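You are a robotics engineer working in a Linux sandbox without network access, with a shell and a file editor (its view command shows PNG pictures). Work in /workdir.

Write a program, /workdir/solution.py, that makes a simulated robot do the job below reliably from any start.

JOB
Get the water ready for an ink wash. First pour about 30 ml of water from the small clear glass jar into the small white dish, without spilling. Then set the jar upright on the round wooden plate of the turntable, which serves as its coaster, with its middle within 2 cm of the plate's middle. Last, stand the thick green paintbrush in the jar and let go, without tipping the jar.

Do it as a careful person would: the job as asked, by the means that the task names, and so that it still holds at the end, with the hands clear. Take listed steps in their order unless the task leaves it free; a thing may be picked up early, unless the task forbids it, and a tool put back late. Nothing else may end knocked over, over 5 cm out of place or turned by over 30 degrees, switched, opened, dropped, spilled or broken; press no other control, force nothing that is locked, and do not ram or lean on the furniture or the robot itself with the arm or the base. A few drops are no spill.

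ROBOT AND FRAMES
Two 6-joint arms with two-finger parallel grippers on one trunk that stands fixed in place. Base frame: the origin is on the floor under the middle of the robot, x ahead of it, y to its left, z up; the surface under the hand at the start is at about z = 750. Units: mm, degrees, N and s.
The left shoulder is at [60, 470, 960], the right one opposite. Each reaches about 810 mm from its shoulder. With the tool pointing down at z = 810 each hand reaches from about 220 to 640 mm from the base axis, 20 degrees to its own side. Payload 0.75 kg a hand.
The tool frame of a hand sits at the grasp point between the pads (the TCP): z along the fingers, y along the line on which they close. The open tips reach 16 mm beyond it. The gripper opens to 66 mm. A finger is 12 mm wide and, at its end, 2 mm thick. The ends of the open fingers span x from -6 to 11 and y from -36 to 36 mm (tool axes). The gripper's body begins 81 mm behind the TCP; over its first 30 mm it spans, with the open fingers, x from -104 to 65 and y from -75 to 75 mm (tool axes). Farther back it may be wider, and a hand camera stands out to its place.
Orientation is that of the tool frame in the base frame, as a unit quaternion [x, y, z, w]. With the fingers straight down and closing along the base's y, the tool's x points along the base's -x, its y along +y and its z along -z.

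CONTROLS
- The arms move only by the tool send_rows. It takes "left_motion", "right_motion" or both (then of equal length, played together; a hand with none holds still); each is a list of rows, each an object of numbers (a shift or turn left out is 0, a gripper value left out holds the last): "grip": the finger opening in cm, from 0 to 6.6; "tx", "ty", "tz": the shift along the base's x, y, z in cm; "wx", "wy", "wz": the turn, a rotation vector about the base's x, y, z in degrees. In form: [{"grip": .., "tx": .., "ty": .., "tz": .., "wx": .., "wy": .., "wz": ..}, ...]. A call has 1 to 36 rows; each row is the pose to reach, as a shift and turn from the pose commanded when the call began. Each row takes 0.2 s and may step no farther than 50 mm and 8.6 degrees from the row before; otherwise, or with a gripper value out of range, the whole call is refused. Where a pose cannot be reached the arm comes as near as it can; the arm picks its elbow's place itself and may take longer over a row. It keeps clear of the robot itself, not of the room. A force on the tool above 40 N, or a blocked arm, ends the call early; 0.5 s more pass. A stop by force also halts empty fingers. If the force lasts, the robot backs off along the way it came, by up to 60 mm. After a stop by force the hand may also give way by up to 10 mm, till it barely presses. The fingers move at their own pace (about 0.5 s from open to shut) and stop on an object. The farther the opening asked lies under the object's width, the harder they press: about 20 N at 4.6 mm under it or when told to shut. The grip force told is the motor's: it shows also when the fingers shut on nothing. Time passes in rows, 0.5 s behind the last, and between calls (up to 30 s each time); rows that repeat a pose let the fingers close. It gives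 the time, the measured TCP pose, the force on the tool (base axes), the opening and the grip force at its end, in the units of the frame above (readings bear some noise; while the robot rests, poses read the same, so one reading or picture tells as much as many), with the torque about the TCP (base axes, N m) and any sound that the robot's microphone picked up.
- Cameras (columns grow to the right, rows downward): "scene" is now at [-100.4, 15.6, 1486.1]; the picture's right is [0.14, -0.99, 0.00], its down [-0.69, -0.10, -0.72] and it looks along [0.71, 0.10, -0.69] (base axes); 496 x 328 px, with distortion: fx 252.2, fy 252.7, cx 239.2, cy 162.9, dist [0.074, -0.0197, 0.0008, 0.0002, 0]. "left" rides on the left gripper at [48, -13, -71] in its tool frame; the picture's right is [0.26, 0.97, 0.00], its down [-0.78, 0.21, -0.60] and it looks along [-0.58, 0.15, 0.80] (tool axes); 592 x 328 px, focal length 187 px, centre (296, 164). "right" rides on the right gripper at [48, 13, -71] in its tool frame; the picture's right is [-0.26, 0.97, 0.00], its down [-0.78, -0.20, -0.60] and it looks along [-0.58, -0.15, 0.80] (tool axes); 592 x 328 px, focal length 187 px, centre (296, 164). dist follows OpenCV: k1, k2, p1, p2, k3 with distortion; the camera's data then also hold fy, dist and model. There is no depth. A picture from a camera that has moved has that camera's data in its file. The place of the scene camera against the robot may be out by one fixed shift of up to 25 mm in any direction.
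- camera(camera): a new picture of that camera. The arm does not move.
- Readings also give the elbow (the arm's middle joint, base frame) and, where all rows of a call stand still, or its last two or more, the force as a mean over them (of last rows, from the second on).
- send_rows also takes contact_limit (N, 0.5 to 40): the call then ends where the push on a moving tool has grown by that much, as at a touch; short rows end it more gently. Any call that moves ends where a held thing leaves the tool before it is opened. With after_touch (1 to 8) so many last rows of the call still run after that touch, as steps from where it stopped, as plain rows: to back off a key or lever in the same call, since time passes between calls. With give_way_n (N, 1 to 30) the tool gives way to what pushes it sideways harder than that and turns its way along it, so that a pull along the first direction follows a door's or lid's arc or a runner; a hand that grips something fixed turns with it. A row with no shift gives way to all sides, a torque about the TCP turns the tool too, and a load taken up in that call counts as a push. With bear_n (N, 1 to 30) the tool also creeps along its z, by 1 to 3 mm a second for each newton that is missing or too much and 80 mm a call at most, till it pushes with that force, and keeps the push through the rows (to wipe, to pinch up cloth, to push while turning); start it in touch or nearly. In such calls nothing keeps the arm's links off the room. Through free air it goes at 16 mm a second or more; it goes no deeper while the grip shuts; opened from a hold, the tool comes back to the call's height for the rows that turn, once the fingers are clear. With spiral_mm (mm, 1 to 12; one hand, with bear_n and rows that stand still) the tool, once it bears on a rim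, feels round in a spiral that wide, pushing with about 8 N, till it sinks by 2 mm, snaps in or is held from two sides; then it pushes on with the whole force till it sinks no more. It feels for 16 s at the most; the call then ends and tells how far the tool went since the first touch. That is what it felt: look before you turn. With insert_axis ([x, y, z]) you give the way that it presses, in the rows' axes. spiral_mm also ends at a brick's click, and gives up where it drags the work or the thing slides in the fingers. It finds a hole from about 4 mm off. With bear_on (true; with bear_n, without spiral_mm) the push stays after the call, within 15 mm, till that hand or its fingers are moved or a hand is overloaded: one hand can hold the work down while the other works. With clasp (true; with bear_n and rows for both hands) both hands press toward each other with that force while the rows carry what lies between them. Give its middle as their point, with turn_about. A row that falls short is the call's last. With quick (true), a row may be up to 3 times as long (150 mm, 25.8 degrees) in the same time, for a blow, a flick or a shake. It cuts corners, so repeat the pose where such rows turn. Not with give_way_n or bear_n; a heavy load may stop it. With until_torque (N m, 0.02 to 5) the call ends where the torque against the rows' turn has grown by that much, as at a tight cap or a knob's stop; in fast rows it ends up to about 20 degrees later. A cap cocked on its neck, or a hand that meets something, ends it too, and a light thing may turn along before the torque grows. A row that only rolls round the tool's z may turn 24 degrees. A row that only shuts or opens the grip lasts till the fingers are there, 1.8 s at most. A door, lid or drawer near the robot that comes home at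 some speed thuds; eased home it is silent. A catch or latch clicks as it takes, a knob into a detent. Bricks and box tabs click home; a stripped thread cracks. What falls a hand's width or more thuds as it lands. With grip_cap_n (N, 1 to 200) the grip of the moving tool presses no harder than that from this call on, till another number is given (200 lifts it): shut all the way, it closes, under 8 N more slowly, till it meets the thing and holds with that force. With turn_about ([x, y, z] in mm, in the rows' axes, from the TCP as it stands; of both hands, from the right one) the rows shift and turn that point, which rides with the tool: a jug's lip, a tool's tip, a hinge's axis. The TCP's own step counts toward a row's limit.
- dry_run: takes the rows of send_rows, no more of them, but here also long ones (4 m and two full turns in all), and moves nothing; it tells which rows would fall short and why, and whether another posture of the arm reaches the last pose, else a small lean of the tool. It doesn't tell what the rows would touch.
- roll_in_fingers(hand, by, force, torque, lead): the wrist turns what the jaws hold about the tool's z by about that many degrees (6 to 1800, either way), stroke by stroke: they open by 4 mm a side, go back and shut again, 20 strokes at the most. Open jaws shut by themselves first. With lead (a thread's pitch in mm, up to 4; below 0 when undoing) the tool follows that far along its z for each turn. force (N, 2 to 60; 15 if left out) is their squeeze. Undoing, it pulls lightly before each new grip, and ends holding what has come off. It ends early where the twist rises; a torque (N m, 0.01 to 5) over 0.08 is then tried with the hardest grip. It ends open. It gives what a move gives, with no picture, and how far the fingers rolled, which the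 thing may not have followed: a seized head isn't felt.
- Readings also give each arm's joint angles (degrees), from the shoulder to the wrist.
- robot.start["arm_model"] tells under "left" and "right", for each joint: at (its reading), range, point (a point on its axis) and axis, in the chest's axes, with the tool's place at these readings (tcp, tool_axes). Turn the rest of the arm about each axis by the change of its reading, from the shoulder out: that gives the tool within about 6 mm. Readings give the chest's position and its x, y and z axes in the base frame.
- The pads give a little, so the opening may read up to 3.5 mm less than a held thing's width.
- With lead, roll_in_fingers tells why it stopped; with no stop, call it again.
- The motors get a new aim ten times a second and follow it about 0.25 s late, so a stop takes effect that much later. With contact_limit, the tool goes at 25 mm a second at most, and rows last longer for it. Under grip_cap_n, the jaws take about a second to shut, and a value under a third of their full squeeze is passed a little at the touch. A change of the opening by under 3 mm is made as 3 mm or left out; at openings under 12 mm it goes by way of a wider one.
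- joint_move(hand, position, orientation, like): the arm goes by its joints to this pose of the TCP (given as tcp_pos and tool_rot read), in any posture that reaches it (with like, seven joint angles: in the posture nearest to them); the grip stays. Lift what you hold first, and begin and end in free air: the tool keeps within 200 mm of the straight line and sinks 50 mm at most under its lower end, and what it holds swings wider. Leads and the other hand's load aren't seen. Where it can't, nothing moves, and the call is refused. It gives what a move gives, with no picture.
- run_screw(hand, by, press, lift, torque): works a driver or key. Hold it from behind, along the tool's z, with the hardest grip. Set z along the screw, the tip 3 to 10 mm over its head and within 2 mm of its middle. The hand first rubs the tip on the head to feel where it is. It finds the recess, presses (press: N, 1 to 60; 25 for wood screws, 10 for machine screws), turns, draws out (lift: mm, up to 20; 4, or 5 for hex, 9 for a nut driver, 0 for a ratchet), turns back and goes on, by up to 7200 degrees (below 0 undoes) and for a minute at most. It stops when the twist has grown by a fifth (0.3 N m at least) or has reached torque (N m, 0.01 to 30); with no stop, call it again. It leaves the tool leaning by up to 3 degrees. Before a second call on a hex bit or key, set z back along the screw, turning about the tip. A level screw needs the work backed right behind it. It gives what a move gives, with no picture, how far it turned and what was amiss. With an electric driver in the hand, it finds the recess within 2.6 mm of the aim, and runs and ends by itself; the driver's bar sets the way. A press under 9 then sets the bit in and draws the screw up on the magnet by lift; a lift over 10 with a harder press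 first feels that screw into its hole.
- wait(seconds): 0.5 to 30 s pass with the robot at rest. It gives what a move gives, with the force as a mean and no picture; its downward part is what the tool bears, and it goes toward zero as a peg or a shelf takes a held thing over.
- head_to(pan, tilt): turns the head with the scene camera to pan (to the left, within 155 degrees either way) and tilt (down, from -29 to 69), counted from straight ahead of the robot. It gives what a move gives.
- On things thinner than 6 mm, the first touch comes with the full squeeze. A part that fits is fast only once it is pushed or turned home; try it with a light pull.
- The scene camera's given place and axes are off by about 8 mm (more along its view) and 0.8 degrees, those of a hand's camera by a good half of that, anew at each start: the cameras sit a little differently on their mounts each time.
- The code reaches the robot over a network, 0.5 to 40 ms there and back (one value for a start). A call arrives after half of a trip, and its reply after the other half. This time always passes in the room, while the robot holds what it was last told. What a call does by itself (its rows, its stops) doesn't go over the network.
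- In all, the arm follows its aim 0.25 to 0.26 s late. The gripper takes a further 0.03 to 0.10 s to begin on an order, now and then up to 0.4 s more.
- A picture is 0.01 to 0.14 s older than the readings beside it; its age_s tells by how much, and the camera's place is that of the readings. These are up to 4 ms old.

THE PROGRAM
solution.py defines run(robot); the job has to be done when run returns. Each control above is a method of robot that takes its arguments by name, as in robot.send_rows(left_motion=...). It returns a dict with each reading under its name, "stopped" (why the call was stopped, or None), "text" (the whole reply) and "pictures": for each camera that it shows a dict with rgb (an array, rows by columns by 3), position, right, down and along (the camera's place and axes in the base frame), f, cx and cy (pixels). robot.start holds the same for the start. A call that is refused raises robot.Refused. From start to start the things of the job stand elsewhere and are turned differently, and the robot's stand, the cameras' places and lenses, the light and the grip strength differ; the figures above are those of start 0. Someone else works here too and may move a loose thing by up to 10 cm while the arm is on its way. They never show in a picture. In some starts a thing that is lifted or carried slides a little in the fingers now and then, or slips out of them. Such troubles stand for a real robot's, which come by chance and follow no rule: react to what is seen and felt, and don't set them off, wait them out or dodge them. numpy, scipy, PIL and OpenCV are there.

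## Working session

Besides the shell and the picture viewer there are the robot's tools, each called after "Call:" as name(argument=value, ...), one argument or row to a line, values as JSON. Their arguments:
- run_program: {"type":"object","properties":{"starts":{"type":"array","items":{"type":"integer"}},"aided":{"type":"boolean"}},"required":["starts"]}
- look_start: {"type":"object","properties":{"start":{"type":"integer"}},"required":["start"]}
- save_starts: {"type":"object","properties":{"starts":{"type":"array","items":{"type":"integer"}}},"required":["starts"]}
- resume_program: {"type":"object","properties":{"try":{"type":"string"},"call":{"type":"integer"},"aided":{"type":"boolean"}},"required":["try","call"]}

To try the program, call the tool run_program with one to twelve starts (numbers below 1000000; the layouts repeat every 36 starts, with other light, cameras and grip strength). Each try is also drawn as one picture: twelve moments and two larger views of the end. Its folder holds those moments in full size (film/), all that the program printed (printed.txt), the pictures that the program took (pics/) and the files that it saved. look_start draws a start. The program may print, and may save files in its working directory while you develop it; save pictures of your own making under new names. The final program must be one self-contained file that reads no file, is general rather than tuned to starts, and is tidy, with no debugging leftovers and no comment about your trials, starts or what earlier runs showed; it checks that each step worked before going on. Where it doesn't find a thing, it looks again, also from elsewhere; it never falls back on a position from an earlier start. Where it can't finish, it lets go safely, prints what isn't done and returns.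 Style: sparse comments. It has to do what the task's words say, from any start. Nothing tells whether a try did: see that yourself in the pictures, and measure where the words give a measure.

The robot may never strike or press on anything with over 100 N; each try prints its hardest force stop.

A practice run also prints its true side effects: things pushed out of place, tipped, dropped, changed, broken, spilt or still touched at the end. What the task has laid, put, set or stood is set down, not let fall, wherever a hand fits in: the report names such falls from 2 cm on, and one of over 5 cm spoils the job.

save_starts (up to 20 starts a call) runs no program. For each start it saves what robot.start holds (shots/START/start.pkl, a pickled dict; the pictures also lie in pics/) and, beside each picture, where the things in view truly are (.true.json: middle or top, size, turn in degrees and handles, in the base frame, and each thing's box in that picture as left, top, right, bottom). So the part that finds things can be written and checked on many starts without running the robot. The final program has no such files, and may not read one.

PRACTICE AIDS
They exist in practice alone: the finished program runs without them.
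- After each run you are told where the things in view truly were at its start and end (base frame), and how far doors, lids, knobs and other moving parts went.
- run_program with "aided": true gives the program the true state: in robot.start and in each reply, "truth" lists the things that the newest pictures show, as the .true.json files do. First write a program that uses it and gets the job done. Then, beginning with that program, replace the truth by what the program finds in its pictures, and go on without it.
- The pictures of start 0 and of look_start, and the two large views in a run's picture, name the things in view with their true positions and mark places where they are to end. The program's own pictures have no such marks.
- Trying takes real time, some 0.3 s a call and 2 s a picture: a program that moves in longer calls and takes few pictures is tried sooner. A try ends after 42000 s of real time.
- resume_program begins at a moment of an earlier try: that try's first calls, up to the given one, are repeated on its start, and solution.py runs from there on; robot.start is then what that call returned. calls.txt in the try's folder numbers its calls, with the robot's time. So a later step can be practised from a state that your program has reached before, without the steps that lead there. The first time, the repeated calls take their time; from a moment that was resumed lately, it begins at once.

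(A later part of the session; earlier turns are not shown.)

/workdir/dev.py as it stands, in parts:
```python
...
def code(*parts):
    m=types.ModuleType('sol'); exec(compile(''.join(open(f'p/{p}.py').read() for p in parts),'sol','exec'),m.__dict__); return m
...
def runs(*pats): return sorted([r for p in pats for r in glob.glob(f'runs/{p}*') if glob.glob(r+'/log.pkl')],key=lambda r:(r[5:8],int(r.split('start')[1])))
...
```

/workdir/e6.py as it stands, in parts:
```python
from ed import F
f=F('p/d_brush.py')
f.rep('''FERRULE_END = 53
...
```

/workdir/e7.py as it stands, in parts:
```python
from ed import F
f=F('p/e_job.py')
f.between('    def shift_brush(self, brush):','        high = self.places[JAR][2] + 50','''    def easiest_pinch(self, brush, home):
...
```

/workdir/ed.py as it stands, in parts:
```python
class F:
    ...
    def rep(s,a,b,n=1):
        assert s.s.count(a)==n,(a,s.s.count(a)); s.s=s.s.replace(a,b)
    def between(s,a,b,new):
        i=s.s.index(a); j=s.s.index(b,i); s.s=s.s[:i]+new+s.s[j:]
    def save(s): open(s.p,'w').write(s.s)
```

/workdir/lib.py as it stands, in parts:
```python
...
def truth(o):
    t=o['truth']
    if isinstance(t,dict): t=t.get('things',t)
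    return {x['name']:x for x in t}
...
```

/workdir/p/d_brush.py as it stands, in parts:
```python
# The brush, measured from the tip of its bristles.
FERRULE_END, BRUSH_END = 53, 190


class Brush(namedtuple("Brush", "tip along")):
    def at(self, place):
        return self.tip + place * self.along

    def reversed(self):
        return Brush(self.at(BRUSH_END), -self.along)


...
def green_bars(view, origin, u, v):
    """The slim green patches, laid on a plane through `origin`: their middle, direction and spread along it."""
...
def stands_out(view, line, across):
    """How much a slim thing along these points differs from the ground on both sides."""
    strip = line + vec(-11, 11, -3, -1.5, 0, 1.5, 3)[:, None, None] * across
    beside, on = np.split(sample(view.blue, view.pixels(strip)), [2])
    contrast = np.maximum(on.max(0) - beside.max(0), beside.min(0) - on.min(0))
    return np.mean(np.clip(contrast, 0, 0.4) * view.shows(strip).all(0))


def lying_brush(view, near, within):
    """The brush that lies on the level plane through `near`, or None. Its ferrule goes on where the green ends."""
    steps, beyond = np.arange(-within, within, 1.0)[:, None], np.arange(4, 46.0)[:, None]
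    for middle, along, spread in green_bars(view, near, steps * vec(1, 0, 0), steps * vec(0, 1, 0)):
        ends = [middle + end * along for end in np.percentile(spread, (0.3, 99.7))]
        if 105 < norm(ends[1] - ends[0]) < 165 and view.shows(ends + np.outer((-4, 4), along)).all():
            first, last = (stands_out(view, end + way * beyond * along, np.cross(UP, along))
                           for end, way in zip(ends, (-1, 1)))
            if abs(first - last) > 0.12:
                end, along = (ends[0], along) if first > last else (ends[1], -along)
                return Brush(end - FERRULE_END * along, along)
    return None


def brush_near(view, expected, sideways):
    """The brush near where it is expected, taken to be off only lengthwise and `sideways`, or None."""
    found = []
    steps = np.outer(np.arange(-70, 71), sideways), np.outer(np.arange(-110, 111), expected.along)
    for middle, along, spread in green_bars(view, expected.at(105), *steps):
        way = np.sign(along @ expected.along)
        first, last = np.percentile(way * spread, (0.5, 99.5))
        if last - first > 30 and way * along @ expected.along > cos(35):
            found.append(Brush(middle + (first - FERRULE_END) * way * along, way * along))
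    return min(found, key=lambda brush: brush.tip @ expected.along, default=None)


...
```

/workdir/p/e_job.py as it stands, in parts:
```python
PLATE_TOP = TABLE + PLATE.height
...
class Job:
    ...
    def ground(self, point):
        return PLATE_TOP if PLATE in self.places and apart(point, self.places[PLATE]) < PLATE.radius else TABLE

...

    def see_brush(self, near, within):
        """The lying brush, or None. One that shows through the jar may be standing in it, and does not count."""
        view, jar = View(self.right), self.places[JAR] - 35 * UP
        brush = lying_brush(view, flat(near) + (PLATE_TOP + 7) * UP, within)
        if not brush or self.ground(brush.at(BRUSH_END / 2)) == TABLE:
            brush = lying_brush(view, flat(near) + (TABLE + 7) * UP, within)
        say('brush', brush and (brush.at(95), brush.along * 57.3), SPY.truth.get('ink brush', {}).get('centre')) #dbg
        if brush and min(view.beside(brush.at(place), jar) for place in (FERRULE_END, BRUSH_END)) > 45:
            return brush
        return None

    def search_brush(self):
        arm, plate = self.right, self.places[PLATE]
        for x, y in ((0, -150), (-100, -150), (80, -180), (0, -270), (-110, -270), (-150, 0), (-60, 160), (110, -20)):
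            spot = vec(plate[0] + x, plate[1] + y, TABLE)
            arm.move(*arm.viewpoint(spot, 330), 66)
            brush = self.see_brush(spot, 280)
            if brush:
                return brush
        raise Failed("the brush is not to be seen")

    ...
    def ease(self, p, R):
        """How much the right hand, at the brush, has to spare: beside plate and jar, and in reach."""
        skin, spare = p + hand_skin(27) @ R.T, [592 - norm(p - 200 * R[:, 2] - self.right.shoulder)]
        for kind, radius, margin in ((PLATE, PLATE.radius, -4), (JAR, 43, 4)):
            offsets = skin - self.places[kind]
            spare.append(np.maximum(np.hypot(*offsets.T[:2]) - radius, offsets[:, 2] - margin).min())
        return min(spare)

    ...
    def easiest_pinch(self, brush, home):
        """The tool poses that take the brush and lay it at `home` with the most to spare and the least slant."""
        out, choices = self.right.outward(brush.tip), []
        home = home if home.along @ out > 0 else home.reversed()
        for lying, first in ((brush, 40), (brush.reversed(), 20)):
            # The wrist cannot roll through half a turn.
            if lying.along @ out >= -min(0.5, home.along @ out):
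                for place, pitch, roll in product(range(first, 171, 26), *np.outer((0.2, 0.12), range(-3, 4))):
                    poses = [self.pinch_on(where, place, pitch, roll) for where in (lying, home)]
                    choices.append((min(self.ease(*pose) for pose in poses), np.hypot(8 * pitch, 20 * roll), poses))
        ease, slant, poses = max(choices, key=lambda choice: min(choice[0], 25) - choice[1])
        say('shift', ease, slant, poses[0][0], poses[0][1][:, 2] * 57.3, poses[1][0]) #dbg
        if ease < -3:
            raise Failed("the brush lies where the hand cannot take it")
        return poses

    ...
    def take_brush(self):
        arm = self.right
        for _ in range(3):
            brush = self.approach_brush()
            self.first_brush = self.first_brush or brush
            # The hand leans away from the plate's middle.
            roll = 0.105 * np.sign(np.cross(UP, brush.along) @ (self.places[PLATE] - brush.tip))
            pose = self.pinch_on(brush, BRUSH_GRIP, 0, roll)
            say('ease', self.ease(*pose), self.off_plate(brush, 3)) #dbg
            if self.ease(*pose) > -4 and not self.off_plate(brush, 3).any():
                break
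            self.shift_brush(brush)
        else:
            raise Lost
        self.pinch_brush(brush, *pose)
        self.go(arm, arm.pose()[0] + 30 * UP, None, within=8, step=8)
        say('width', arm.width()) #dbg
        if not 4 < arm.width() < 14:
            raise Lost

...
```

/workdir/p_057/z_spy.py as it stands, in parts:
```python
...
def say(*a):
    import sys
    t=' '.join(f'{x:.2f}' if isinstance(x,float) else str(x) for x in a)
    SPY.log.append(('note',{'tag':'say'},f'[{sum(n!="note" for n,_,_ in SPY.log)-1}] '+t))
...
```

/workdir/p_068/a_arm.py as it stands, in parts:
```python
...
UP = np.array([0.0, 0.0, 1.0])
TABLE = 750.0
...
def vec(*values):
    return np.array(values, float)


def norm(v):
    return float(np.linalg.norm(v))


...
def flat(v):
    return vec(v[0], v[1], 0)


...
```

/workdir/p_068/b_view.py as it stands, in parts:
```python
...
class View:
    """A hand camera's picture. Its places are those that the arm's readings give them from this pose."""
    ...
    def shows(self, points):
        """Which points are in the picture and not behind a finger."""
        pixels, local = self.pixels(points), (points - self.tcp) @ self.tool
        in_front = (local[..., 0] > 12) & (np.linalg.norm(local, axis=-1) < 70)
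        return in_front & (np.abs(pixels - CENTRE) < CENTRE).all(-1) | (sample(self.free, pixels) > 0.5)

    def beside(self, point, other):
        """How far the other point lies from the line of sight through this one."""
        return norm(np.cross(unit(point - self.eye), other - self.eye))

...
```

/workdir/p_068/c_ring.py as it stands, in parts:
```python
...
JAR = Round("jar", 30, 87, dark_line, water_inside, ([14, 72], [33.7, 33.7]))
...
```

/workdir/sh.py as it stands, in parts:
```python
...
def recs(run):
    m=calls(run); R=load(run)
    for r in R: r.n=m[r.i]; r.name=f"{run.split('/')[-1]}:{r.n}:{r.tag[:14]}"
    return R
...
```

```bash
cd /workdir && cat > e8.py <<'EOF'
from ed import F
f=F('p/d_brush.py')
f.rep('''FERRULE_END, BRUSH_END = 53, 190


class Brush(namedtuple("Brush", "tip along")):
    def at(self, place):
        return self.tip + place * self.along

    def reversed(self):
        return Brush(self.at(BRUSH_END), -self.along)
''','''FERRULE_END, BRUSH_END, SHAFT = 53, 190, (40, 170)


class Brush(namedtuple("Brush", "tip along shaft", defaults=[SHAFT])):
    """`shaft` is the stretch that can be pinched. It is another where only a piece of the brush has shown."""

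    def at(self, place):
        return self.tip + place * self.along

    def reversed(self):
        return Brush(self.at(BRUSH_END), -self.along, tuple(BRUSH_END - place for place in self.shaft))
''')
f.between('def lying_brush(','def brush_near(','''def lying_brush(view, near, within, shortest):
    """The brush that lies on the level plane through `near`, or None. Its ferrule goes on where the green ends."""
    steps, beyond, pieces = np.arange(-within, within, 1.0)[:, None], np.arange(4, 46.0)[:, None], []
    for middle, along, spread in green_bars(view, near, steps * vec(1, 0, 0), steps * vec(0, 1, 0)):
        ends = [middle + end * along for end in np.percentile(spread, (0.3, 99.7))]
        length = norm(ends[1] - ends[0])
        first, last = (stands_out(view, end + way * beyond * along, np.cross(UP, along))
                       for end, way in zip(ends, (-1, 1)))
        if 105 < length < 165 and view.shows(ends + np.outer((-4, 4), along)).all() and abs(first - last) > 0.12:
            end, along = (ends[0], along) if first > last else (ends[1], -along)
            return Brush(end - FERRULE_END * along, along)
        if shortest < length < 165:
            start = (BRUSH_END - length) / 2
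            shaft = start - (12 if first > 0.2 else -16), start + length + (12 if last > 0.2 else -16)
            pieces.append(Brush(ends[0] - start * along, along, shaft))
    return max(pieces, key=lambda piece: np.ptp(piece.shaft), default=None)


''')
f.save()
f=F('p/e_job.py')
f.between('    def see_brush(self, near, within):','    def search_brush(self):','''    def see_brush(self, near, within):
        """The lying brush, or None. After a fall a piece will do, as plate or jar may hide the rest."""
        view, shortest = View(self.right), 45 if self.brush_lifted else np.inf
        brush = lying_brush(view, flat(near) + (PLATE_TOP + 7) * UP, within, shortest)
        if not brush or self.ground(brush.at(BRUSH_END / 2)) == TABLE:
            brush = lying_brush(view, flat(near) + (TABLE + 7) * UP, within, shortest)
        say('brush', brush and (brush.at(95), brush.along * 57.3, np.round(brush.shaft)), SPY.truth.get('ink brush', {}).get('centre')) #dbg
        # One that shows only through the jar may be standing in it.
        if brush and max(view.beside(brush.at(place), self.places[JAR] - 35 * UP) for place in brush.shaft) > 45:
            return brush
        return None

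''')
f.rep('''        for lying, first in ((brush, 40), (brush.reversed(), 20)):
''','''        for lying in (brush, brush.reversed()):
''')
f.rep("product(range(first, 171, 26), ","product(np.linspace(*lying.shaft, 6), ")
f.rep("if self.ease(*pose) > -4 and not","if brush.shaft == SHAFT and self.ease(*pose) > -4 and not")
f.save()
EOF
PYTHONPATH=. python3 e8.py; cat > t103.py <<'EOF'
from sh import *
S=code('a_arm','b_view','c_ring','d_brush','e_job')
S.say=lambda *a:None; S.SPY=types.SimpleNamespace(truth={})
V=S.View
for spec in sys.argv[1:]:
    run,a,b=spec.split(':')
    for r in recs(runs(run)[0]):
        if int(a)<=r.n<=int(b) and r.tag.startswith('see_brush'):
            S.View=V; v=view(S,r); S.View=lambda arm:v
            job=S.Job(types.SimpleNamespace(start=r.start)); pl=r.T['turntable']['top']; j=r.T['water jar']['centre']
            job.places={S.PLATE:S.vec(*pl[:2],794),S.JAR:S.vec(*j[:2],881)}; job.brush_lifted=True
            x=job.see_brush(S.vec(pl[0]+30,pl[1]-80,757),280); t=r.T['ink brush']
            print(r.name[:22],x and (x.at(x.shaft[0]).round(),x.at(x.shaft[1]).round(),x.shaft==S.SHAFT),t['centre'],t['yaw'])
EOF
python3 t103.py 075_start1:360:383 075_start2:86:104 075_start4:85:103 075_start0:107:125 074_start18:144:162 | sed 's/array//g' | grep -v None
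```

```text
075_start1:367:see_bru (([ 559., -178.,  757.]), ([ 583., -169.,  757.]), False) [519.0, -192.0, 756.0] 105.0
075_start1:371:see_bru (([ 471., -213.,  757.]), ([ 561., -180.,  757.]), False) [519.0, -192.0, 756.0] 105.0
075_start1:373:see_bru (([ 468., -208.,  757.]), ([ 541., -184.,  757.]), False) [519.0, -192.0, 756.0] 105.0
075_start1:381:see_bru (([ 576., -174.,  757.]), ([ 591., -169.,  757.]), False) [519.0, -192.0, 756.0] 105.0
075_start2:88:see_brus (([ 504., -114.,  801.]), ([ 491., -166.,  801.]), False) [511.0, -124.0, 801.0] 166.0
075_start2:90:see_brus (([ 541., -104.,  757.]), ([546., -84., 757.]), False) [511.0, -124.0, 801.0] 166.0
075_start2:92:see_brus (([511., -92., 801.]), ([ 492., -170.,  801.]), False) [511.0, -124.0, 801.0] 166.0
075_start2:102:see_bru (([519., -80., 801.]), ([ 502., -147.,  801.]), False) [511.0, -124.0, 801.0] 166.0
075_start4:89:see_brus (([ 504., -179.,  801.]), ([ 511., -134.,  801.]), False) [511.0, -118.0, 801.0] -4.0
075_start4:91:see_brus (([ 509., -178.,  801.]), ([518., -99., 801.]), False) [511.0, -118.0, 801.0] -4.0
075_start4:93:see_brus (([ 509., -177.,  801.]), ([ 517., -110.,  801.]), False) [511.0, -118.0, 801.0] -4.0
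075_start4:99:see_brus (([554., -90., 757.]), ([557., -47., 757.]), False) [511.0, -118.0, 801.0] -4.0
075_start4:101:see_bru (([ 509., -180.,  801.]), ([521., -85., 801.]), False) [511.0, -118.0, 801.0] -4.0
075_start0:123:see_bru (([602.,  21., 757.]), ([651., -68., 757.]), False) [619.0, -2.0, 756.0] 27.0
074_start18:146:see_br (([538., -98., 801.]), ([549., -53., 801.]), False) [564.0, -66.0, 801.0] 162.0
074_start18:148:see_br (([535., -97., 801.]), ([547., -51., 801.]), False) [564.0, -66.0, 801.0] 162.0
074_start18:150:see_br (([553., -26., 801.]), ([ 540., -100.,  801.]), False) [564.0, -66.0, 801.0] 162.0
074_start18:160:see_br (([ 541., -105.,  801.]), ([560., -17., 801.]), False) [564.0, -66.0, 801.0] 162.0
```

```bash
cd /workdir && ls && wc -l p/*.py && cat p/d_brush.py
```

```text
__pycache__
crop.py
dev.py
e1.py
e2.py
e3.py
e4.py
e5.py
e6.py
e7.py
e8.py
ed.py
ex1.py
ex2.py
ex3.py
ex4.py
ex5.py
ex6.py
final.py
final_030.py
final_036.py
final_045.py
final_051.py
final_054.py
final_057.py
final_068.py
lay.py
lib.py
lip.py
mk.sh
mkp.py
mkx.sh
model0.py
mont.py
p
p_017
p_020
p_025
p_029
p_031
p_035
p_037exp
p_038
p_041
p_044
p_046
p_048
p_051
p_054
p_057
p_068
pics
pk.py
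raw.py
rp.py
runs
says.py
see.py
sh.py
shots
show.py
solution.py
start0
summ.py
t1.py
t10.py
t100.py
t101.py
t102.py
t103.py
t11.py
t12.py
t13.py
t14.py
t15.py
t16.py
t17.py
t18.py
t19.py
t2.py
t20.py
t21.py
t22.py
t23.py
t24.py
t25.py
t26.py
t27.py
t28.py
t29.py
t3.py
t30.py
t31.py
t32.py
t33.py
t34.py
t35.py
t36.py
t37.py
t38.py
t39.py
t4.py
t40.py
t41.py
t42.py
t43.py
t44.py
t45.py
t46.py
t47.py
t48.py
t49.py
t5.py
t50.py
t51.py
t52.py
t53.py
t54.py
t55.py
t56.py
t57.py
t58.py
t59.py
t6.py
t60.py
t61.py
t62.py
t63.py
t64.py
t65.py
t66.py
t67.py
t68.py
t69.py
t7.py
t70.py
t71.py
t72.py
t73.py
t74.py
t75.py
t76.py
t77.py
t78.py
t79.py
t8.py
t80.py
t81.py
t82.py
t83.py
t84.py
t85.py
t86.py
t87.py
t88.py
t89.py
t9.py
t90.py
t91.py
t92.py
t93.py
t94.py
t95.py
t96.py
t97.py
t98.py
t99.py
v
vA.py
vAB.py
vB.py
vC.py
vD.py
vS.py
vS70.py
vS85.py
var.py
variants.txt
vis.py
wet.py
  204 p/a_arm.py
  105 p/b_view.py
  149 p/c_ring.py
   77 p/d_brush.py
  823 p/e_job.py
  226 p/old_d_jar.py
   22 p/x_data1.py
    8 p/x_data2.py
   39 p/x_drop.py
    7 p/x_pass.py
    8 p/x_pour.py
    5 p/x_pour1.py
    6 p/x_resume.py
   15 p/x_run.py
   16 p/x_top.py
   48 p/z_spy.py
 1758 total


# The brush, measured from the tip of its bristles.
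FERRULE_END, BRUSH_END, SHAFT = 53, 190, (40, 170)


class Brush(namedtuple("Brush", "tip along shaft", defaults=[SHAFT])):
    """`shaft` is the stretch that can be pinched. It is another where only a piece of the brush has shown."""

    def at(self, place):
        return self.tip + place * self.along

    def reversed(self):
        return Brush(self.at(BRUSH_END), -self.along, tuple(BRUSH_END - place for place in self.shaft))


def is_green(view, points):
    red, green, blue = np.moveaxis(view.rgb + 8, 2, 0)
    return sample(np.minimum(green / red - 1.12, green / blue - 1.05) * view.free, view.pixels(points)) > 0


def green_bars(view, origin, u, v):
    """The slim green patches, laid on a plane through `origin`: their middle, direction and spread along it."""
    plane = origin + u[:, None] + v
    count, labels = cv2.connectedComponents(np.uint8(is_green(view, plane)))
    for label in range(1, count):
        spot = plane[labels == label]
        if len(spot) > 150:
            middle = spot.mean(0)
            along, across = np.linalg.svd(spot - middle, full_matrices=False)[2][:2]
            if np.std(spot @ across) < 7:
                yield middle, along, (spot - middle) @ along


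def stands_out(view, line, across):
    """How much a slim thing along these points differs from the ground on both sides."""
    strip = line + vec(-11, 11, -3, -1.5, 0, 1.5, 3)[:, None, None] * across
    beside, on = np.split(sample(view.blue, view.pixels(strip)), [2])
    contrast = np.maximum(on.max(0) - beside.max(0), beside.min(0) - on.min(0))
    return np.mean(np.clip(contrast, 0, 0.4) * view.shows(strip).all(0))


def lying_brush(view, near, within, shortest):
    """The brush that lies on the level plane through `near`, or None. Its ferrule goes on where the green ends."""
    steps, beyond, pieces = np.arange(-within, within, 1.0)[:, None], np.arange(4, 46.0)[:, None], []
    for middle, along, spread in green_bars(view, near, steps * vec(1, 0, 0), steps * vec(0, 1, 0)):
        ends = [middle + end * along for end in np.percentile(spread, (0.3, 99.7))]
        length = norm(ends[1] - ends[0])
        first, last = (stands_out(view, end + way * beyond * along, np.cross(UP, along))
                       for end, way in zip(ends, (-1, 1)))
        if 105 < length < 165 and view.shows(ends + np.outer((-4, 4), along)).all() and abs(first - last) > 0.12:
            end, along = (ends[0], along) if first > last else (ends[1], -along)
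            return Brush(end - FERRULE_END * along, along)
        if shortest < length < 165:
            start = (BRUSH_END - length) / 2
            shaft = start - (12 if first > 0.2 else -16), start + length + (12 if last > 0.2 else -16)
            pieces.append(Brush(ends[0] - start * along, along, shaft))
    return max(pieces, key=lambda piece: np.ptp(piece.shaft), default=None)


def brush_near(view, expected, sideways):
    """The brush near where it is expected, taken to be off only lengthwise and `sideways`, or None."""
    found = []
    steps = np.outer(np.arange(-70, 71), sideways), np.outer(np.arange(-110, 111), expected.along)
    for middle, along, spread in green_bars(view, expected.at(105), *steps):
        way = np.sign(along @ expected.along)
        first, last = np.percentile(way * spread, (0.5, 99.5))
        if last - first > 30 and way * along @ expected.along > cos(35):
            found.append(Brush(middle + (first - FERRULE_END) * way * along, way * along))
    return min(found, key=lambda brush: brush.tip @ expected.along, default=None)


def brush_stands(view, rim):
    """Whether a green handle rises out of the jar's mouth, leaning on its rim."""
    spokes, steps = circles(np.zeros(3), UP, 1, 90), np.arange(10, 80, 4)[:, None, None]
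    handles = (rim + 22 * spokes + steps * (cos(lean) * UP + sin(lean) * spokes) for lean in range(10, 40, 3))
    return any(is_green(view, handle).mean(0).max() > 0.7 for handle in handles)
```

```bash
cd /workdir && cat p/e_job.py
```

```text
PLATE_TOP = TABLE + PLATE.height
# Points on the jar's outside, from the middle of its rim, with z along its axis.
JAR_SKIN = np.concatenate([circles(-depth * UP, UP, 31 if depth < 12 else 35, 24) for depth in np.linspace(0, 87, 30)])
MOUTH, ML_PER_MM = 28.3, 3.57
WANTED, ENOUGH = 30, 25
# A short, brisk dip keeps the water from running down the glass. It has to pass the level that is to remain.
DIP, OVERSHOOT = (0.3, 0.45, 0.6, 0.72, 0.83, 0.92, 1, 1, 0.4), 4.9
AHEAD, GAP = -16, 5
# The jar travels so low that, should it slip, it comes to stand while its rim is still between the fingers.
LOW, OVER = 11, 16
PINCH_LEAN, PINCH_FLARE, PINCH_DEPTH = 25, 15, 18
BRUSH_GRIP, BRUSH_SLANT = 125, 9
POURING, PLACING, STANDING = "pouring the water", "setting the jar on the plate", "standing the brush in the jar"


class Lost(Exception):
    """A thing is no longer where it was seen or held."""


def lattice(*ranges):
    """All sums of multiples of these vectors, each given with its greatest multiple."""
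    counts = np.meshgrid(*(np.arange(-most, most + 1) for _, most in ranges))
    return sum(count.reshape(-1, 1) * step for count, (step, _) in zip(counts, ranges))


def square(step, most):
    return lattice(*((step * axis, most) for axis in np.eye(3)[:2]))


def cube(step, most):
    return lattice(*((step * axis, most) for axis in np.eye(3)))


def hand_skin(width):
    """Points on the right hand's fingers, camera and body, in tool axes."""
    edges = [np.linspace(finger[:2].mean(0), root, 8)[1:] for finger in fingers(width) for root in finger[2:6]]
    camera = vec(48, 13, -71) + lattice((vec(9, 0, 7), 2), (vec(0, 13, 0), 2))
    return np.concatenate([*edges, camera, vec(-19, 0, -81) + lattice((vec(17, 0, 0), 5), (vec(0, 15, 0), 5))])


def apart(a, b):
    return norm(flat(a - b))


def solve(matrix, values):
    return np.linalg.lstsq(matrix, values, rcond=None)[0]


def brim_tilt(depth):
    """The tilt at which water that stands `depth` below the jar's rim comes to its lip."""
    return np.degrees(np.arctan2(depth, MOUTH))


# How the jar sits in a hand: the middle of its rim and its axis in tool axes, the fingers' opening, how well it showed.
Hold = namedtuple("Hold", "arm rim axis width seen")


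class Job:
    def __init__(self, robot):
        readings = dict(robot.start)
        self.robot = robot
        self.left, self.right = Arm(robot, "left", readings), Arm(robot, "right", readings)
        self.done = set()
        self.places = {}
        self.hold = None
        self.first_brush = None
        self.brush_rest = None
        self.brush_lifted = False
        self.first_depth = None
        self.faint_dish = None
        self.tip_axis = None
        self.inset = 0
        self.dips = 0

    # Looking

    def park(self, arm):
        p, spot = arm.pose()[0], vec(300, 400 * arm.side, 1060)
        if p[2] < 960:
            arm.move(vec(*p[:2], 970))
        if norm(p - spot) > 30:
            arm.move(spot, leaning(arm.outward(spot), 15), 66)

    def other(self, arm):
        return self.right if arm is self.left else self.left

    def ground(self, point):
        return PLATE_TOP if PLATE in self.places and apart(point, self.places[PLATE]) < PLATE.radius else TABLE

    def see(self, view, kind, near=None, within=None, least=0.62):
        """The best sight of the thing, or None. A fainter one will do where the thing is expected."""
        def merit(sight):
            return sight.seen + 0.12 * (near is not None and apart(sight.centre, near) < 30)

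        sights = kind.find(view, near, within)
        if kind is JAR:
            # The edges of the dish can pass for the jar's rim.
            dish = self.see(view, DISH, least=0.88)
            sights += kind.find(view, near, within, PLATE_TOP)
            sights = [s for s in sights if not dish or view.beside(s.centre, dish.centre) > 32]
        return max((s for s in sights if merit(s) > least), key=merit, default=None)

    def note(self, arm, kind, sight):
        self.places[kind] = arm.level(sight, (self.ground(sight.centre) if kind is JAR else TABLE) + kind.height)
        return self.places[kind]

    def search(self, arm, kind, distance=200):
        """Look where the thing was, then all over the work area, and confirm it from close by."""
        sweep = [vec(x, y * arm.side, 800) for x, y in
                 ((430, 230), (530, 90), (370, 60), (470, -80), (570, 280), (330, 330), (640, 120), (470, 420))]
        last = [self.places[kind]] if kind in self.places else []
        self.park(self.other(arm))
        for (far, yaw), spot in product(((300, 0), (240, -30)), last + sweep):
            arm.move(*arm.viewpoint(spot, far, yaw=yaw * arm.side), 66)
            view = View(arm)
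            for thing in (JAR, DISH, PLATE):
                glimpse = thing is not kind and thing not in self.places and self.see(view, thing)
                if glimpse:
                    self.places[thing] = glimpse.centre
            sight = self.see(view, kind, self.places.get(kind))
            if sight:
                arm.move(*arm.viewpoint(sight.centre, distance))
                view = View(arm)
                sight = self.see(view, kind, sight.centre, 130, 0.7)
            if sight:
                self.note(arm, kind, sight)
                return view, sight
        raise Failed(f"the {kind.name} is not to be seen")

    # Moving with care

    def go(self, arm, p, R, **options):
        """Move with a load. A stop is tried once more, unless the fingers are empty."""
        for _ in range(2):
            if arm.settle(p, R, **options) and arm.width() > 1.5:
                return
            if arm.width() < 1.5:
                break
        raise Lost

    def hover(self, arm, p, R):
        if arm.reaches(*arm.pose()):
            self.go(arm, p + 11 * UP, R, within=2.5, step=6, spin=2)

    def touch_down(self, arm, p, give, expected):
        """Lower the tool to p and on, till the soft arm stays `give` mm behind its command.

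        Friction also holds it back, so it takes more while the tool is over `expected` mm above p.
        """
        behind = 0
        while behind < give + max(0, arm.pose()[0][2] - p[2] - expected):
            aim = arm.pose()[0] + 4 * arm.downward()
            if aim[2] < p[2] - 25:
                raise Lost
            if not arm.move(aim, step=2):
                break
            behind = max(0, behind + min(4, arm.pose()[0][2] - aim[2]) - 0.5)
        say('down', arm.pose()[0] - p, behind) #dbg

    def release(self, arm, opening=28):
        self.hold = self.brush_rest = None
        arm.move(grip=opening, hold=2)
        p, R = arm.pose()
        for _ in range(3):
            if arm.move(p - 70 * R[:, 2], step=10):
                break

    # The jar

    def pinch_pose(self, arm, rim):
        """The jar is wider than the hand, so its wall is pinched, along the slope from neck to shoulder."""
        out = arm.outward(rim)
        wall, flare = rim - JAR.radius * arm.side * np.cross(UP, out), turn(-arm.side * PINCH_FLARE * out)
        # More lean gives the reach for a far plate or dish, but shows the rim more nearly edge on.
        stretch = max(apart(self.places[PLATE], arm.shoulder) - 705, self.pour_stretch() - 500)
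        for lean in np.arange(PINCH_LEAN + np.clip(stretch / 6, 0, 5), 56, 2):
            R = flare @ leaning(out, lean)
            tips = wall + PINCH_DEPTH * flare @ (out * sin(lean) / cos(lean) / 2 - UP)
            p = tips - R @ vec(3.5, 0, 16)
            if arm.reaches(p, R) and arm.reaches(p - 100 * R[:, 2], R):
                return p, R
        raise Failed("the jar is out of reach")

    def approach_jar(self, arm):
        """Bring the fingers to just above the jar. Gives the water's depths below the rim, as gauged on the way."""
        rim, depths = self.places[JAR], []
        for back in (100, 70, 45):
            for _ in range(4):
                p, R = self.pinch_pose(arm, rim)
                arm.move(p - back * R[:, 2], R, 28, step=20)
                view = View(arm)
                sight = self.see(view, JAR, rim, 120)
                if not sight:
                    break
                if abs(sight.centre[2] - self.ground(sight.centre) - JAR.height) > 25:
                    raise Lost
                water = JAR.gauge(view, sight)
                say('water', water.depth, water.wet, swing(sight.normal, water.normal)) #dbg
                if water.wet > 0.5:
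                    sight = water
                    depths.append(water.depth)
                before, rim = rim, self.note(arm, JAR, sight)
                if norm(rim - before) < back / 4:
                    break
            else:
                raise Lost
            if not sight and back < 100:
                raise Lost
        return depths

    def take_jar(self, arm):
        rim = self.places[JAR]
        for most in (16, 13, 8):
            p, R = self.pinch_pose(arm, rim)
            arm.move(p, R, step=8)
            view = View(arm)
            sight = JAR.follow(view, rim, UP, cube(1.1, 6), tilt=4)
            if sight.seen < 0.6:
                # Seen nearly edge on, the rim tells less than the water's edge.
                water = JAR.gauge(view, sight._replace(centre=rim, normal=UP))
                sight = water if water.wet > 0.55 else sight
            rim = sight.centre
            miss = self.pinch_pose(arm, rim)[0] - arm.pose()[0]
            say('in', sight.seen, sight.wet, miss, swing(UP, sight.normal), arm.lift[2], arm.offsets) #dbg
            if max(sight.seen, sight.wet) < 0.45 or norm(miss) > most:
                self.release(arm)
                raise Lost
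            if abs(miss @ R[:, 1]) < 4 and norm(flat(miss)) < 5 and -2 < miss[2] < 4.5:
                break
        p, R = arm.pose()
        self.hold = Hold(arm, (rim - p) @ R, UP @ R, 0, 1)
        arm.move(grip=0, hold=4)
        self.watch_jar(standing=True)
        lifted = arm.pose()[0] + (LOW + 1) * UP
        self.go(arm, lifted, None, within=4, step=5)
        if self.ground(rim) == TABLE and apart(rim, self.roomy(rim)) > 4:
            self.go(arm, lifted + self.roomy(rim) - rim, None, within=4, step=8)
        self.watch_jar()
        self.check_grip(-1)

    def rim(self):
        p, R = self.hold.arm.pose()
        return p + R @ self.hold.rim

    def tilt(self):
        return norm(swing(UP, self.hold.arm.pose()[1] @ self.hold.axis))

    def watch_jar(self, standing=False):
        """Measure anew how the jar sits in the fingers. While it still stands, it cannot have slid far."""
        def credit(sight):
            # A finger's edge can pass for the rim of a jar that has moved up into the hand, which it never does.
            return sight.seen * (standing or (sight.centre - rim) @ R[:, 2] > -7)

        arm = self.hold.arm
        if arm.width() < 1.5:
            raise Lost
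        view, (p, R) = View(arm), arm.pose()
        rim, axis, inward = self.rim(), R @ self.hold.axis, R[:, 1]
        out = np.cross(inward, axis)
        sight, slid = JAR.fit(view, rim, axis, axis, pinched=True), False
        if standing:
            sight = JAR.follow(view, rim, axis, cube(1.1, 6), p, square(3, 1), pinched=True)
        elif credit(sight) < 0.85 * self.hold.seen or abs(arm.width() - self.hold.width) > 0.25:
            turns = lattice((4 * inward, 4), (3.5 * out, 4)) + 7 * arm.side * arm.outward(rim)
            shifts = lattice((axis, 13), (1.6 * out, 4), (inward, 2)) - 9 * axis
            rival = JAR.follow(view, rim, axis, shifts, p, turns, tilt=8, pinched=True)
            slid = credit(rival) > credit(sight) + 0.15
            sight = rival if slid else sight
        seen = credit(sight)
        water = sight #dbg
        if sight.normal[2] > cos(36):
            water = JAR.gauge(view, sight, np.arange(33, 52, 0.5), lattice((2 * inward, 3), (2 * out, 3)), True)
            sight = water if water.wet > 0.45 and credit(water) else sight
        elif not (slid and seen > 0.55):
            # Without the water's edge the rim tells the axis poorly, so that is kept unless the jar has slid.
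            sight = JAR.fit(view, sight.centre, axis, axis, tilt=0.02, pinched=True)
        say('held', seen, (sight.centre - p) @ R, 'axis', sight.normal @ R * 57.3, 'tilt', norm(swing(UP, sight.normal)), 'w', arm.width(), 'wet', water.wet, water.depth, 'true', [SPY.truth.get('water jar', {}).get(k) for k in ('centre', 'tilt')]) #dbg
        self.hold = self.hold._replace(width=arm.width())
        if seen < 0.2:
            raise Lost
        self.hold = Hold(arm, (sight.centre - p) @ R, sight.normal @ R, arm.width(), seen)
        return view

    def has_slid(self):
        return abs(self.hold.arm.width() - self.hold.width) > 0.15

    def check_grip(self, most):
        """The jar has to be taken anew once its rim has slid to `most` mm beyond the TCP."""
        if self.has_slid():
            self.watch_jar()
        if self.hold.rim[2] > most:
            say('slid too far') #dbg
            raise Lost

    def check_steady(self, before):
        """A jar that has shifted while being tipped would pour too soon or too late."""
        self.check_grip(1)
        if norm(self.hold.rim - before.rim) > 5.5 or abs(self.hold.width - before.width) > 1.2:
            raise Lost

    def jar_pose(self, point, out, tilt=0.0, lip=False):
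        """Tool pose that has the middle of the rim, or the lip, at this point; and the jar's skin then."""
        arm, rim, axis = self.hold[:3]
        jar = turn(-arm.side * tilt * out) @ axes(UP, out)
        R = jar @ axes(axis, np.cross(vec(0, 1, 0), axis)).T
        centre = point - lip * JAR.radius * arm.side * jar[:, 1]
        return centre - R @ rim, R, centre + JAR_SKIN @ jar.T

    def upright_pose(self, spot, height):
        return self.jar_pose(vec(*spot[:2], height), self.hold.arm.outward(spot))[:2]

    def rise_needed(self, skin, margin):
        """How far the jar has to go up to clear table, dish and plate."""
        ground = np.full(len(skin), TABLE)
        for kind in (DISH, PLATE):
            over = np.linalg.norm((skin - self.places[kind])[:, :2], axis=1) < kind.radius + margin
            ground[over] = np.maximum(ground[over], TABLE + kind.height + 1)
        return np.max(ground - skin[:, 2])

    def roomy(self, spot):
        """The nearest spot on the table at which the jar has room beside dish and plate."""
        for kind in (DISH, PLATE):
            away = flat(spot - self.places[kind])
            spot = spot + unit(away) * max(0, kind.radius + 54 - norm(away))
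        return spot

    def carry(self, goal, most):
        """Take the jar upright to above the goal, round what is in the way and no higher than need be."""
        arm, start = self.hold.arm, self.rim()
        spots = np.linspace(start, goal, int(apart(start, goal) / 70) + 2)[1:-1]
        if self.ground(start) == self.ground(goal) == PLATE_TOP:
            spots = []
        for spot in [*map(self.roomy, spots), goal]:
< truncated lines 336-529 >
... arm = self.right
        self.park(self.left)
        for distance in (300, 340, 320):
            arm.move(*arm.viewpoint(self.places[PLATE] + 30 * UP, distance), 66)
            view = View(arm)
            plate, jar = self.see(view, PLATE, self.places[PLATE], 120), self.see(view, JAR, self.places[PLATE], 120)
            if plate and jar:
                offset = flat(turn(swing(plate.normal, UP)) @ (jar.centre - plate.centre))
                self.note(arm, PLATE, plate)
                say('offset', offset, SPY.truth and vec(*SPY.truth['water jar']['centre']) - SPY.truth['turntable plate']['centre']) #dbg
                return offset
        raise Lost

    def jar_hand(self):
        """The right hand centres the jar where the left one has fallen short, unless it is out of its reach."""
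        jar = self.places[JAR]
        return self.left if self.ground(jar) == TABLE and apart(jar, self.right.shoulder) > 640 else self.right

    def place_jar(self):
        for _ in range(5):
            try:
                self.search(self.jar_hand(), JAR)
            except Failed:
                self.search(self.other(self.jar_hand()), JAR)
            arm = self.jar_hand()
            if self.ground(self.places[JAR]) == TABLE:
                self.search(arm, PLATE, 300)
                self.search(arm, JAR)
            elif norm(self.jar_offset()) < 11:
                return
            self.approach_jar(arm)
            self.take_jar(arm)
            self.put_on_plate()
        raise Failed("the jar is off the plate's middle")

    # The brush

    def see_brush(self, near, within):
        """The lying brush, or None. After a fall a piece will do, as plate or jar may hide the rest."""
        view, shortest = View(self.right), 45 if self.brush_lifted else np.inf
        brush = lying_brush(view, flat(near) + (PLATE_TOP + 7) * UP, within, shortest)
        if not brush or self.ground(brush.at(BRUSH_END / 2)) == TABLE:
            brush = lying_brush(view, flat(near) + (TABLE + 7) * UP, within, shortest)
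        say('brush', brush and (brush.at(95), brush.along * 57.3, np.round(brush.shaft)), SPY.truth.get('ink brush', {}).get('centre')) #dbg
        # One that shows only through the jar may be standing in it.
        if brush and max(view.beside(brush.at(place), self.places[JAR] - 35 * UP) for place in brush.shaft) > 45:
            return brush
        return None

    def search_brush(self):
        arm, plate = self.right, self.places[PLATE]
        for x, y in ((0, -150), (-100, -150), (80, -180), (0, -270), (-110, -270), (-150, 0), (-60, 160), (110, -20)):
            spot = vec(plate[0] + x, plate[1] + y, TABLE)
            arm.move(*arm.viewpoint(spot, 330), 66)
            brush = self.see_brush(spot, 280)
            if brush:
                return brush
        raise Failed("the brush is not to be seen")

    def approach_brush(self):
        arm, brush = self.right, self.search_brush()
        for height in (140, 85):
            for _ in range(3):
                before = brush.at(BRUSH_GRIP)
                above = before + (height if before[2] < PLATE_TOP else 135) * UP
                arm.move(above - (30 + 0.3 * height) * brush.along, axes(-UP, -brush.along), 44)
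                brush = self.see_brush(before, 200) or brush
                if norm(brush.at(BRUSH_GRIP) - before) < 20:
                    break
        return brush

    def pinch_on(self, brush, place, pitch, roll):
        """Tool pose with the fingertips down beside the lying brush, slanting along it and across it."""
        R = axes(pitch * brush.along + roll * np.cross(UP, brush.along) - UP, -brush.along)
        return brush.at(place) + (13.5 * abs(R[2, 1]) - 7) * UP - R @ vec(3.5, 0, 16.5), R

    def ease(self, p, R):
        """How much the right hand, at the brush, has to spare: beside plate and jar, and in reach."""
        skin, spare = p + hand_skin(27) @ R.T, [592 - norm(p - 200 * R[:, 2] - self.right.shoulder)]
        for kind, radius, margin in ((PLATE, PLATE.radius, -4), (JAR, 43, 4)):
            offsets = skin - self.places[kind]
            spare.append(np.maximum(np.hypot(*offsets.T[:2]) - radius, offsets[:, 2] - margin).min())
        return min(spare)

    def off_plate(self, brush, gap):
        """The shift that leaves this gap between the plate and a brush on the table."""
        plate = self.places[PLATE]
        away = flat(brush.at(np.clip((plate - brush.tip) @ brush.along, 0, BRUSH_END)) - plate)
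        return unit(away) * max(0, PLATE.radius + gap - norm(away)) * (brush.tip[2] < PLATE_TOP)

    def pinch_brush(self, brush, p, R):
        arm, grip, across = self.right, p + R @ vec(3.5, 0, 16.5), np.cross(UP, brush.along)
        arm.move(vec(*(p - 24 * R[:, 2])[:2], arm.pose()[0][2]), R, 27)
        for _ in range(3):
            arm.settle(p - 24 * R[:, 2], R, step=15)
            seen = brush_near(View(arm), brush, across)
            if not seen:
                raise Lost
            miss = (seen.at((grip - seen.tip) @ seen.along) - grip) @ across
            say('aside', miss, seen.along * 57.3, arm.pose()[0] + 24 * R[:, 2] - p) #dbg
            if abs(miss) > 15:
                raise Lost
            grip, p = grip + miss * across, p + miss * across
            if abs(miss) < 3:
                break
        self.hover(arm, p, R)
        self.touch_down(arm, p, 3, -3)
        self.brush_rest = p, R
        if not arm.move(grip=0, hold=4):
            arm.move(grip=0, hold=4)

    def handy_place(self):
        """Where the brush first lay, shifted to where there is room and reach to take it."""
        arm, grip, along = self.right, self.first_brush.at(BRUSH_GRIP), self.first_brush.along
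        tip = flat(self.first_brush.tip) - arm.outward(grip) * max(0, apart(grip, arm.shoulder) - 560)
        brush = Brush(tip + (TABLE + 7) * UP, along)
        return Brush(brush.tip + self.off_plate(brush, 44), along)

    def easiest_pinch(self, brush, home):
        """The tool poses that take the brush and lay it at `home` with the most to spare and the least slant."""
        out, choices = self.right.outward(brush.tip), []
        home = home if home.along @ out > 0 else home.reversed()
        for lying in (brush, brush.reversed()):
            # The wrist cannot roll through half a turn.
            if lying.along @ out >= -min(0.5, home.along @ out):
                for place, pitch, roll in product(np.linspace(*lying.shaft, 6), *np.outer((0.2, 0.12), range(-3, 4))):
                    poses = [self.pinch_on(where, place, pitch, roll) for where in (lying, home)]
                    choices.append((min(self.ease(*pose) for pose in poses), np.hypot(8 * pitch, 20 * roll), poses))
        ease, slant, poses = max(choices, key=lambda choice: min(choice[0], 25) - choice[1])
        say('shift', ease, slant, poses[0][0], poses[0][1][:, 2] * 57.3, poses[1][0]) #dbg
        if ease < -3:
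            raise Failed("the brush lies where the hand cannot take it")
        return poses

    def shift_brush(self, brush):
        arm, (pick, put) = self.right, self.easiest_pinch(brush, self.handy_place())
        high = self.places[JAR][2] + 50
        arm.move(vec(*arm.pose()[0][:2], high))
        self.pinch_brush(brush, *pick)
        self.go(arm, arm.pose()[0] + 10 * UP + self.off_plate(brush, 15), None, within=8, step=8)
        self.go(arm, vec(*arm.pose()[0][:2], high), None, within=15, step=16)
        self.brush_rest = put
        self.lay_brush_back(high)
        self.release(arm)

    def take_brush(self):
        arm = self.right
        for _ in range(3):
            brush = self.approach_brush()
            self.first_brush = self.first_brush or brush
            # The hand leans away from the plate's middle.
            roll = 0.105 * np.sign(np.cross(UP, brush.along) @ (self.places[PLATE] - brush.tip))
            pose = self.pinch_on(brush, BRUSH_GRIP, 0, roll)
            say('ease', self.ease(*pose), self.off_plate(brush, 3)) #dbg
            if brush.shaft == SHAFT and self.ease(*pose) > -4 and not self.off_plate(brush, 3).any():
                break
            self.shift_brush(brush)
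        else:
            raise Lost
        self.pinch_brush(brush, *pose)
        self.go(arm, arm.pose()[0] + 30 * UP, None, within=8, step=8)
        say('width', arm.width()) #dbg
        if not 4 < arm.width() < 14:
            raise Lost

    def brush_pose(self, tip, out):
        """Tool pose that holds the brush nearly upright, its top leaning toward `out`, with its tip there."""
        R = axes(out * cos(BRUSH_SLANT) - UP * sin(BRUSH_SLANT), -UP)
        return tip - R @ vec(3.5 + BRUSH_GRIP, 0, 10), R

    def lay_brush_back(self, high):
        arm, (p, R) = self.right, self.brush_rest
        if arm.pose()[0][2] > p[2] + 60:
            self.go(arm, vec(*arm.pose()[0][:2], high), None, within=15, step=16)
            self.go(arm, vec(*p[:2], high), None, within=15, step=16)
            self.go(arm, vec(*p[:2], self.places[JAR][2] + 30), R, within=10, step=16, spin=5)
        self.hover(arm, p, R)
        self.touch_down(arm, p, 3, -3)

    def watch_mouth(self, least):
        """The left hand's pictures of the jar's mouth from several sides, each with the middle of the mouth."""
        eye, jar = self.left, self.places[JAR]
        for yaw, distance, lean in ((15, 240, 40), (-30, 240, 40), (-5, 215, 35), (-40, 220, 40), (25, 220, 35)):
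            eye.move(*eye.viewpoint(jar + 30 * UP, distance, lean, yaw), 66)
            view = View(eye)
            sights = [s for s in JAR.find(view, jar, 70, PLATE_TOP)
                      if s.seen > least and apart(s.centre, jar) < 55 and abs(s.centre[2] - jar[2]) < 16]
            say('mouth', [(s.centre - jar, round(s.seen, 2)) for s in sights]) #dbg
            if sights:
                yield view, max(sights, key=lambda s: s.seen).centre

    def hanging_brush(self, along):
        """The held brush, with its tip counted from the middle of the mouth, from two lines of sight."""
        normals, offsets, heights = [], [], []
        for view, mouth in self.watch_mouth(0.55):
            brush = brush_near(view, Brush(mouth + 25 * along, along), unit(np.cross(along, mouth - view.eye)))
            if not brush:
                continue
            ferrule = brush.at(FERRULE_END)
            sight_line = unit(ferrule - view.eye)
            normals.append(unit(np.cross(sight_line, brush.along)))
            heights.append(np.cross(sight_line, normals[-1]))
            offsets.append((normals[-1] @ (ferrule - mouth), heights[-1] @ (ferrule - mouth)))
            say('  line', brush.tip - mouth, swing(along, brush.along)) #dbg
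            if norm(np.cross(normals[0], normals[-1])) > sin(20):
                ferrule = solve(np.r_[normals, 0.3 * np.array(heights)], np.ravel(offsets * vec(1, 0.3), "F"))
                along = unit(solve(np.r_[normals, 0.1 * np.eye(3)], np.r_[np.zeros(len(normals)), along]))
                return Brush(ferrule - FERRULE_END * along, along)
        self.done.discard(PLACING)
        raise Lost

    def brush_in_jar(self):
        stands = any(brush_stands(view, mouth) for view, mouth in self.watch_mouth(0.4))
        say('end', stands, [SPY.truth.get('ink brush', {}).get(k) for k in ('centre', 'tilt', 'foot_top_z')]) #dbg
        self.park(self.left)
        return stands

    def place_brush(self):
        if self.brush_lifted and self.brush_in_jar():
            return
        arm, jar = self.right, self.places[JAR]
        # Turned aside from the forearm's line, where the wrist would lock.
        out = turn(35 * UP) @ arm.outward(jar)
        along = UP * cos(BRUSH_SLANT) + out * sin(BRUSH_SLANT)
        self.take_brush()
        self.brush_lifted = True
        p, R = arm.pose()
        if R[:, 0] @ out > 0 or p[2] > PLATE_TOP + 30:
            # Taken the other way round or beside the jar, it is first turned above the jar's height.
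            self.go(arm, vec(*p[:2], jar[2] + 40), None, within=10, step=16)
            self.go(arm, arm.pose()[0], leaning(arm.outward(p), 0), within=10)
        self.go(arm, *self.brush_pose(vec(*arm.pose()[0][:2], jar[2] + 35), out), within=10, step=16, spin=5)
        self.go(arm, *self.brush_pose(jar + 35 * along, out), within=4, step=16, spin=4)
        for _ in range(4):
            brush = self.hanging_brush(along)
            miss = 15 * brush.along - brush.tip
            say('hang', brush.tip, brush.along * 57.3, 'miss', miss, [SPY.truth.get('ink brush', {}).get(k) for k in ('centre', 'tilt', 'foot_top_z')], SPY.truth.get('water jar', {}).get('centre'), jar) #dbg
            if brush.along[2] < cos(25):
                raise Lost
            above = arm.pose()[0] + miss
            self.go(arm, above, None, within=3, step=8)
            if norm(miss) < 14:
                break
        else:
            raise Lost
        self.go(arm, above - (15 + JAR.height - 5) * brush.along, None, within=8, step=8)
        View(self.left); say('low', [SPY.truth.get('ink brush', {}).get(k) for k in ('centre', 'tilt', 'foot_top_z')]) #dbg
        self.release(arm, 40)
        self.park(arm)
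        if not self.brush_in_jar():
            raise Lost

    # When something has slipped or was moved

    def free_hands(self):
        """Set down what is still held, and take both hands up."""
        if self.hold:
            if self.hold.arm.width() > 1.5:
                self.put_aside()
            else:
                self.places[JAR] = self.rim()
                self.release(self.hold.arm)
        if self.brush_rest:
            self.park(self.left)
            if self.right.width() > 1.5:
                self.lay_brush_back(self.places[JAR][2] + BRUSH_GRIP + 45)
            self.release(self.right)
        for arm in (self.left, self.right):
            p = arm.pose()[0]
            if p[2] < 930:
                arm.move(vec(*p[:2], 940), step=15)

    def attempt(self, work, tries):
        for _ in range(tries):
            try:
                self.free_hands()
                return work()
            except (Lost, self.robot.Refused):
                say('RECOVER', _tb.format_exc().split('\n')[-4:-2], [f.name for f in _tb.extract_tb(__import__('sys').exc_info()[2])]); print('recover', SPY.n, [f.name for f in _tb.extract_tb(__import__('sys').exc_info()[2])][2:]) #dbg
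                continue
        raise Failed("things kept slipping or moving")

    def work(self):
        for name, step in ((POURING, self.pour), (PLACING, self.place_jar), (STANDING, self.place_brush)):
            if name not in self.done:
                step()
                self.done.add(name)
        if norm(self.jar_offset()) > 20:
            self.done.discard(PLACING)
            raise Failed("the jar has been pushed off the plate's middle")
        self.park(self.right)

    def withdraw(self):
        self.park(self.right)
        self.park(self.left)
```

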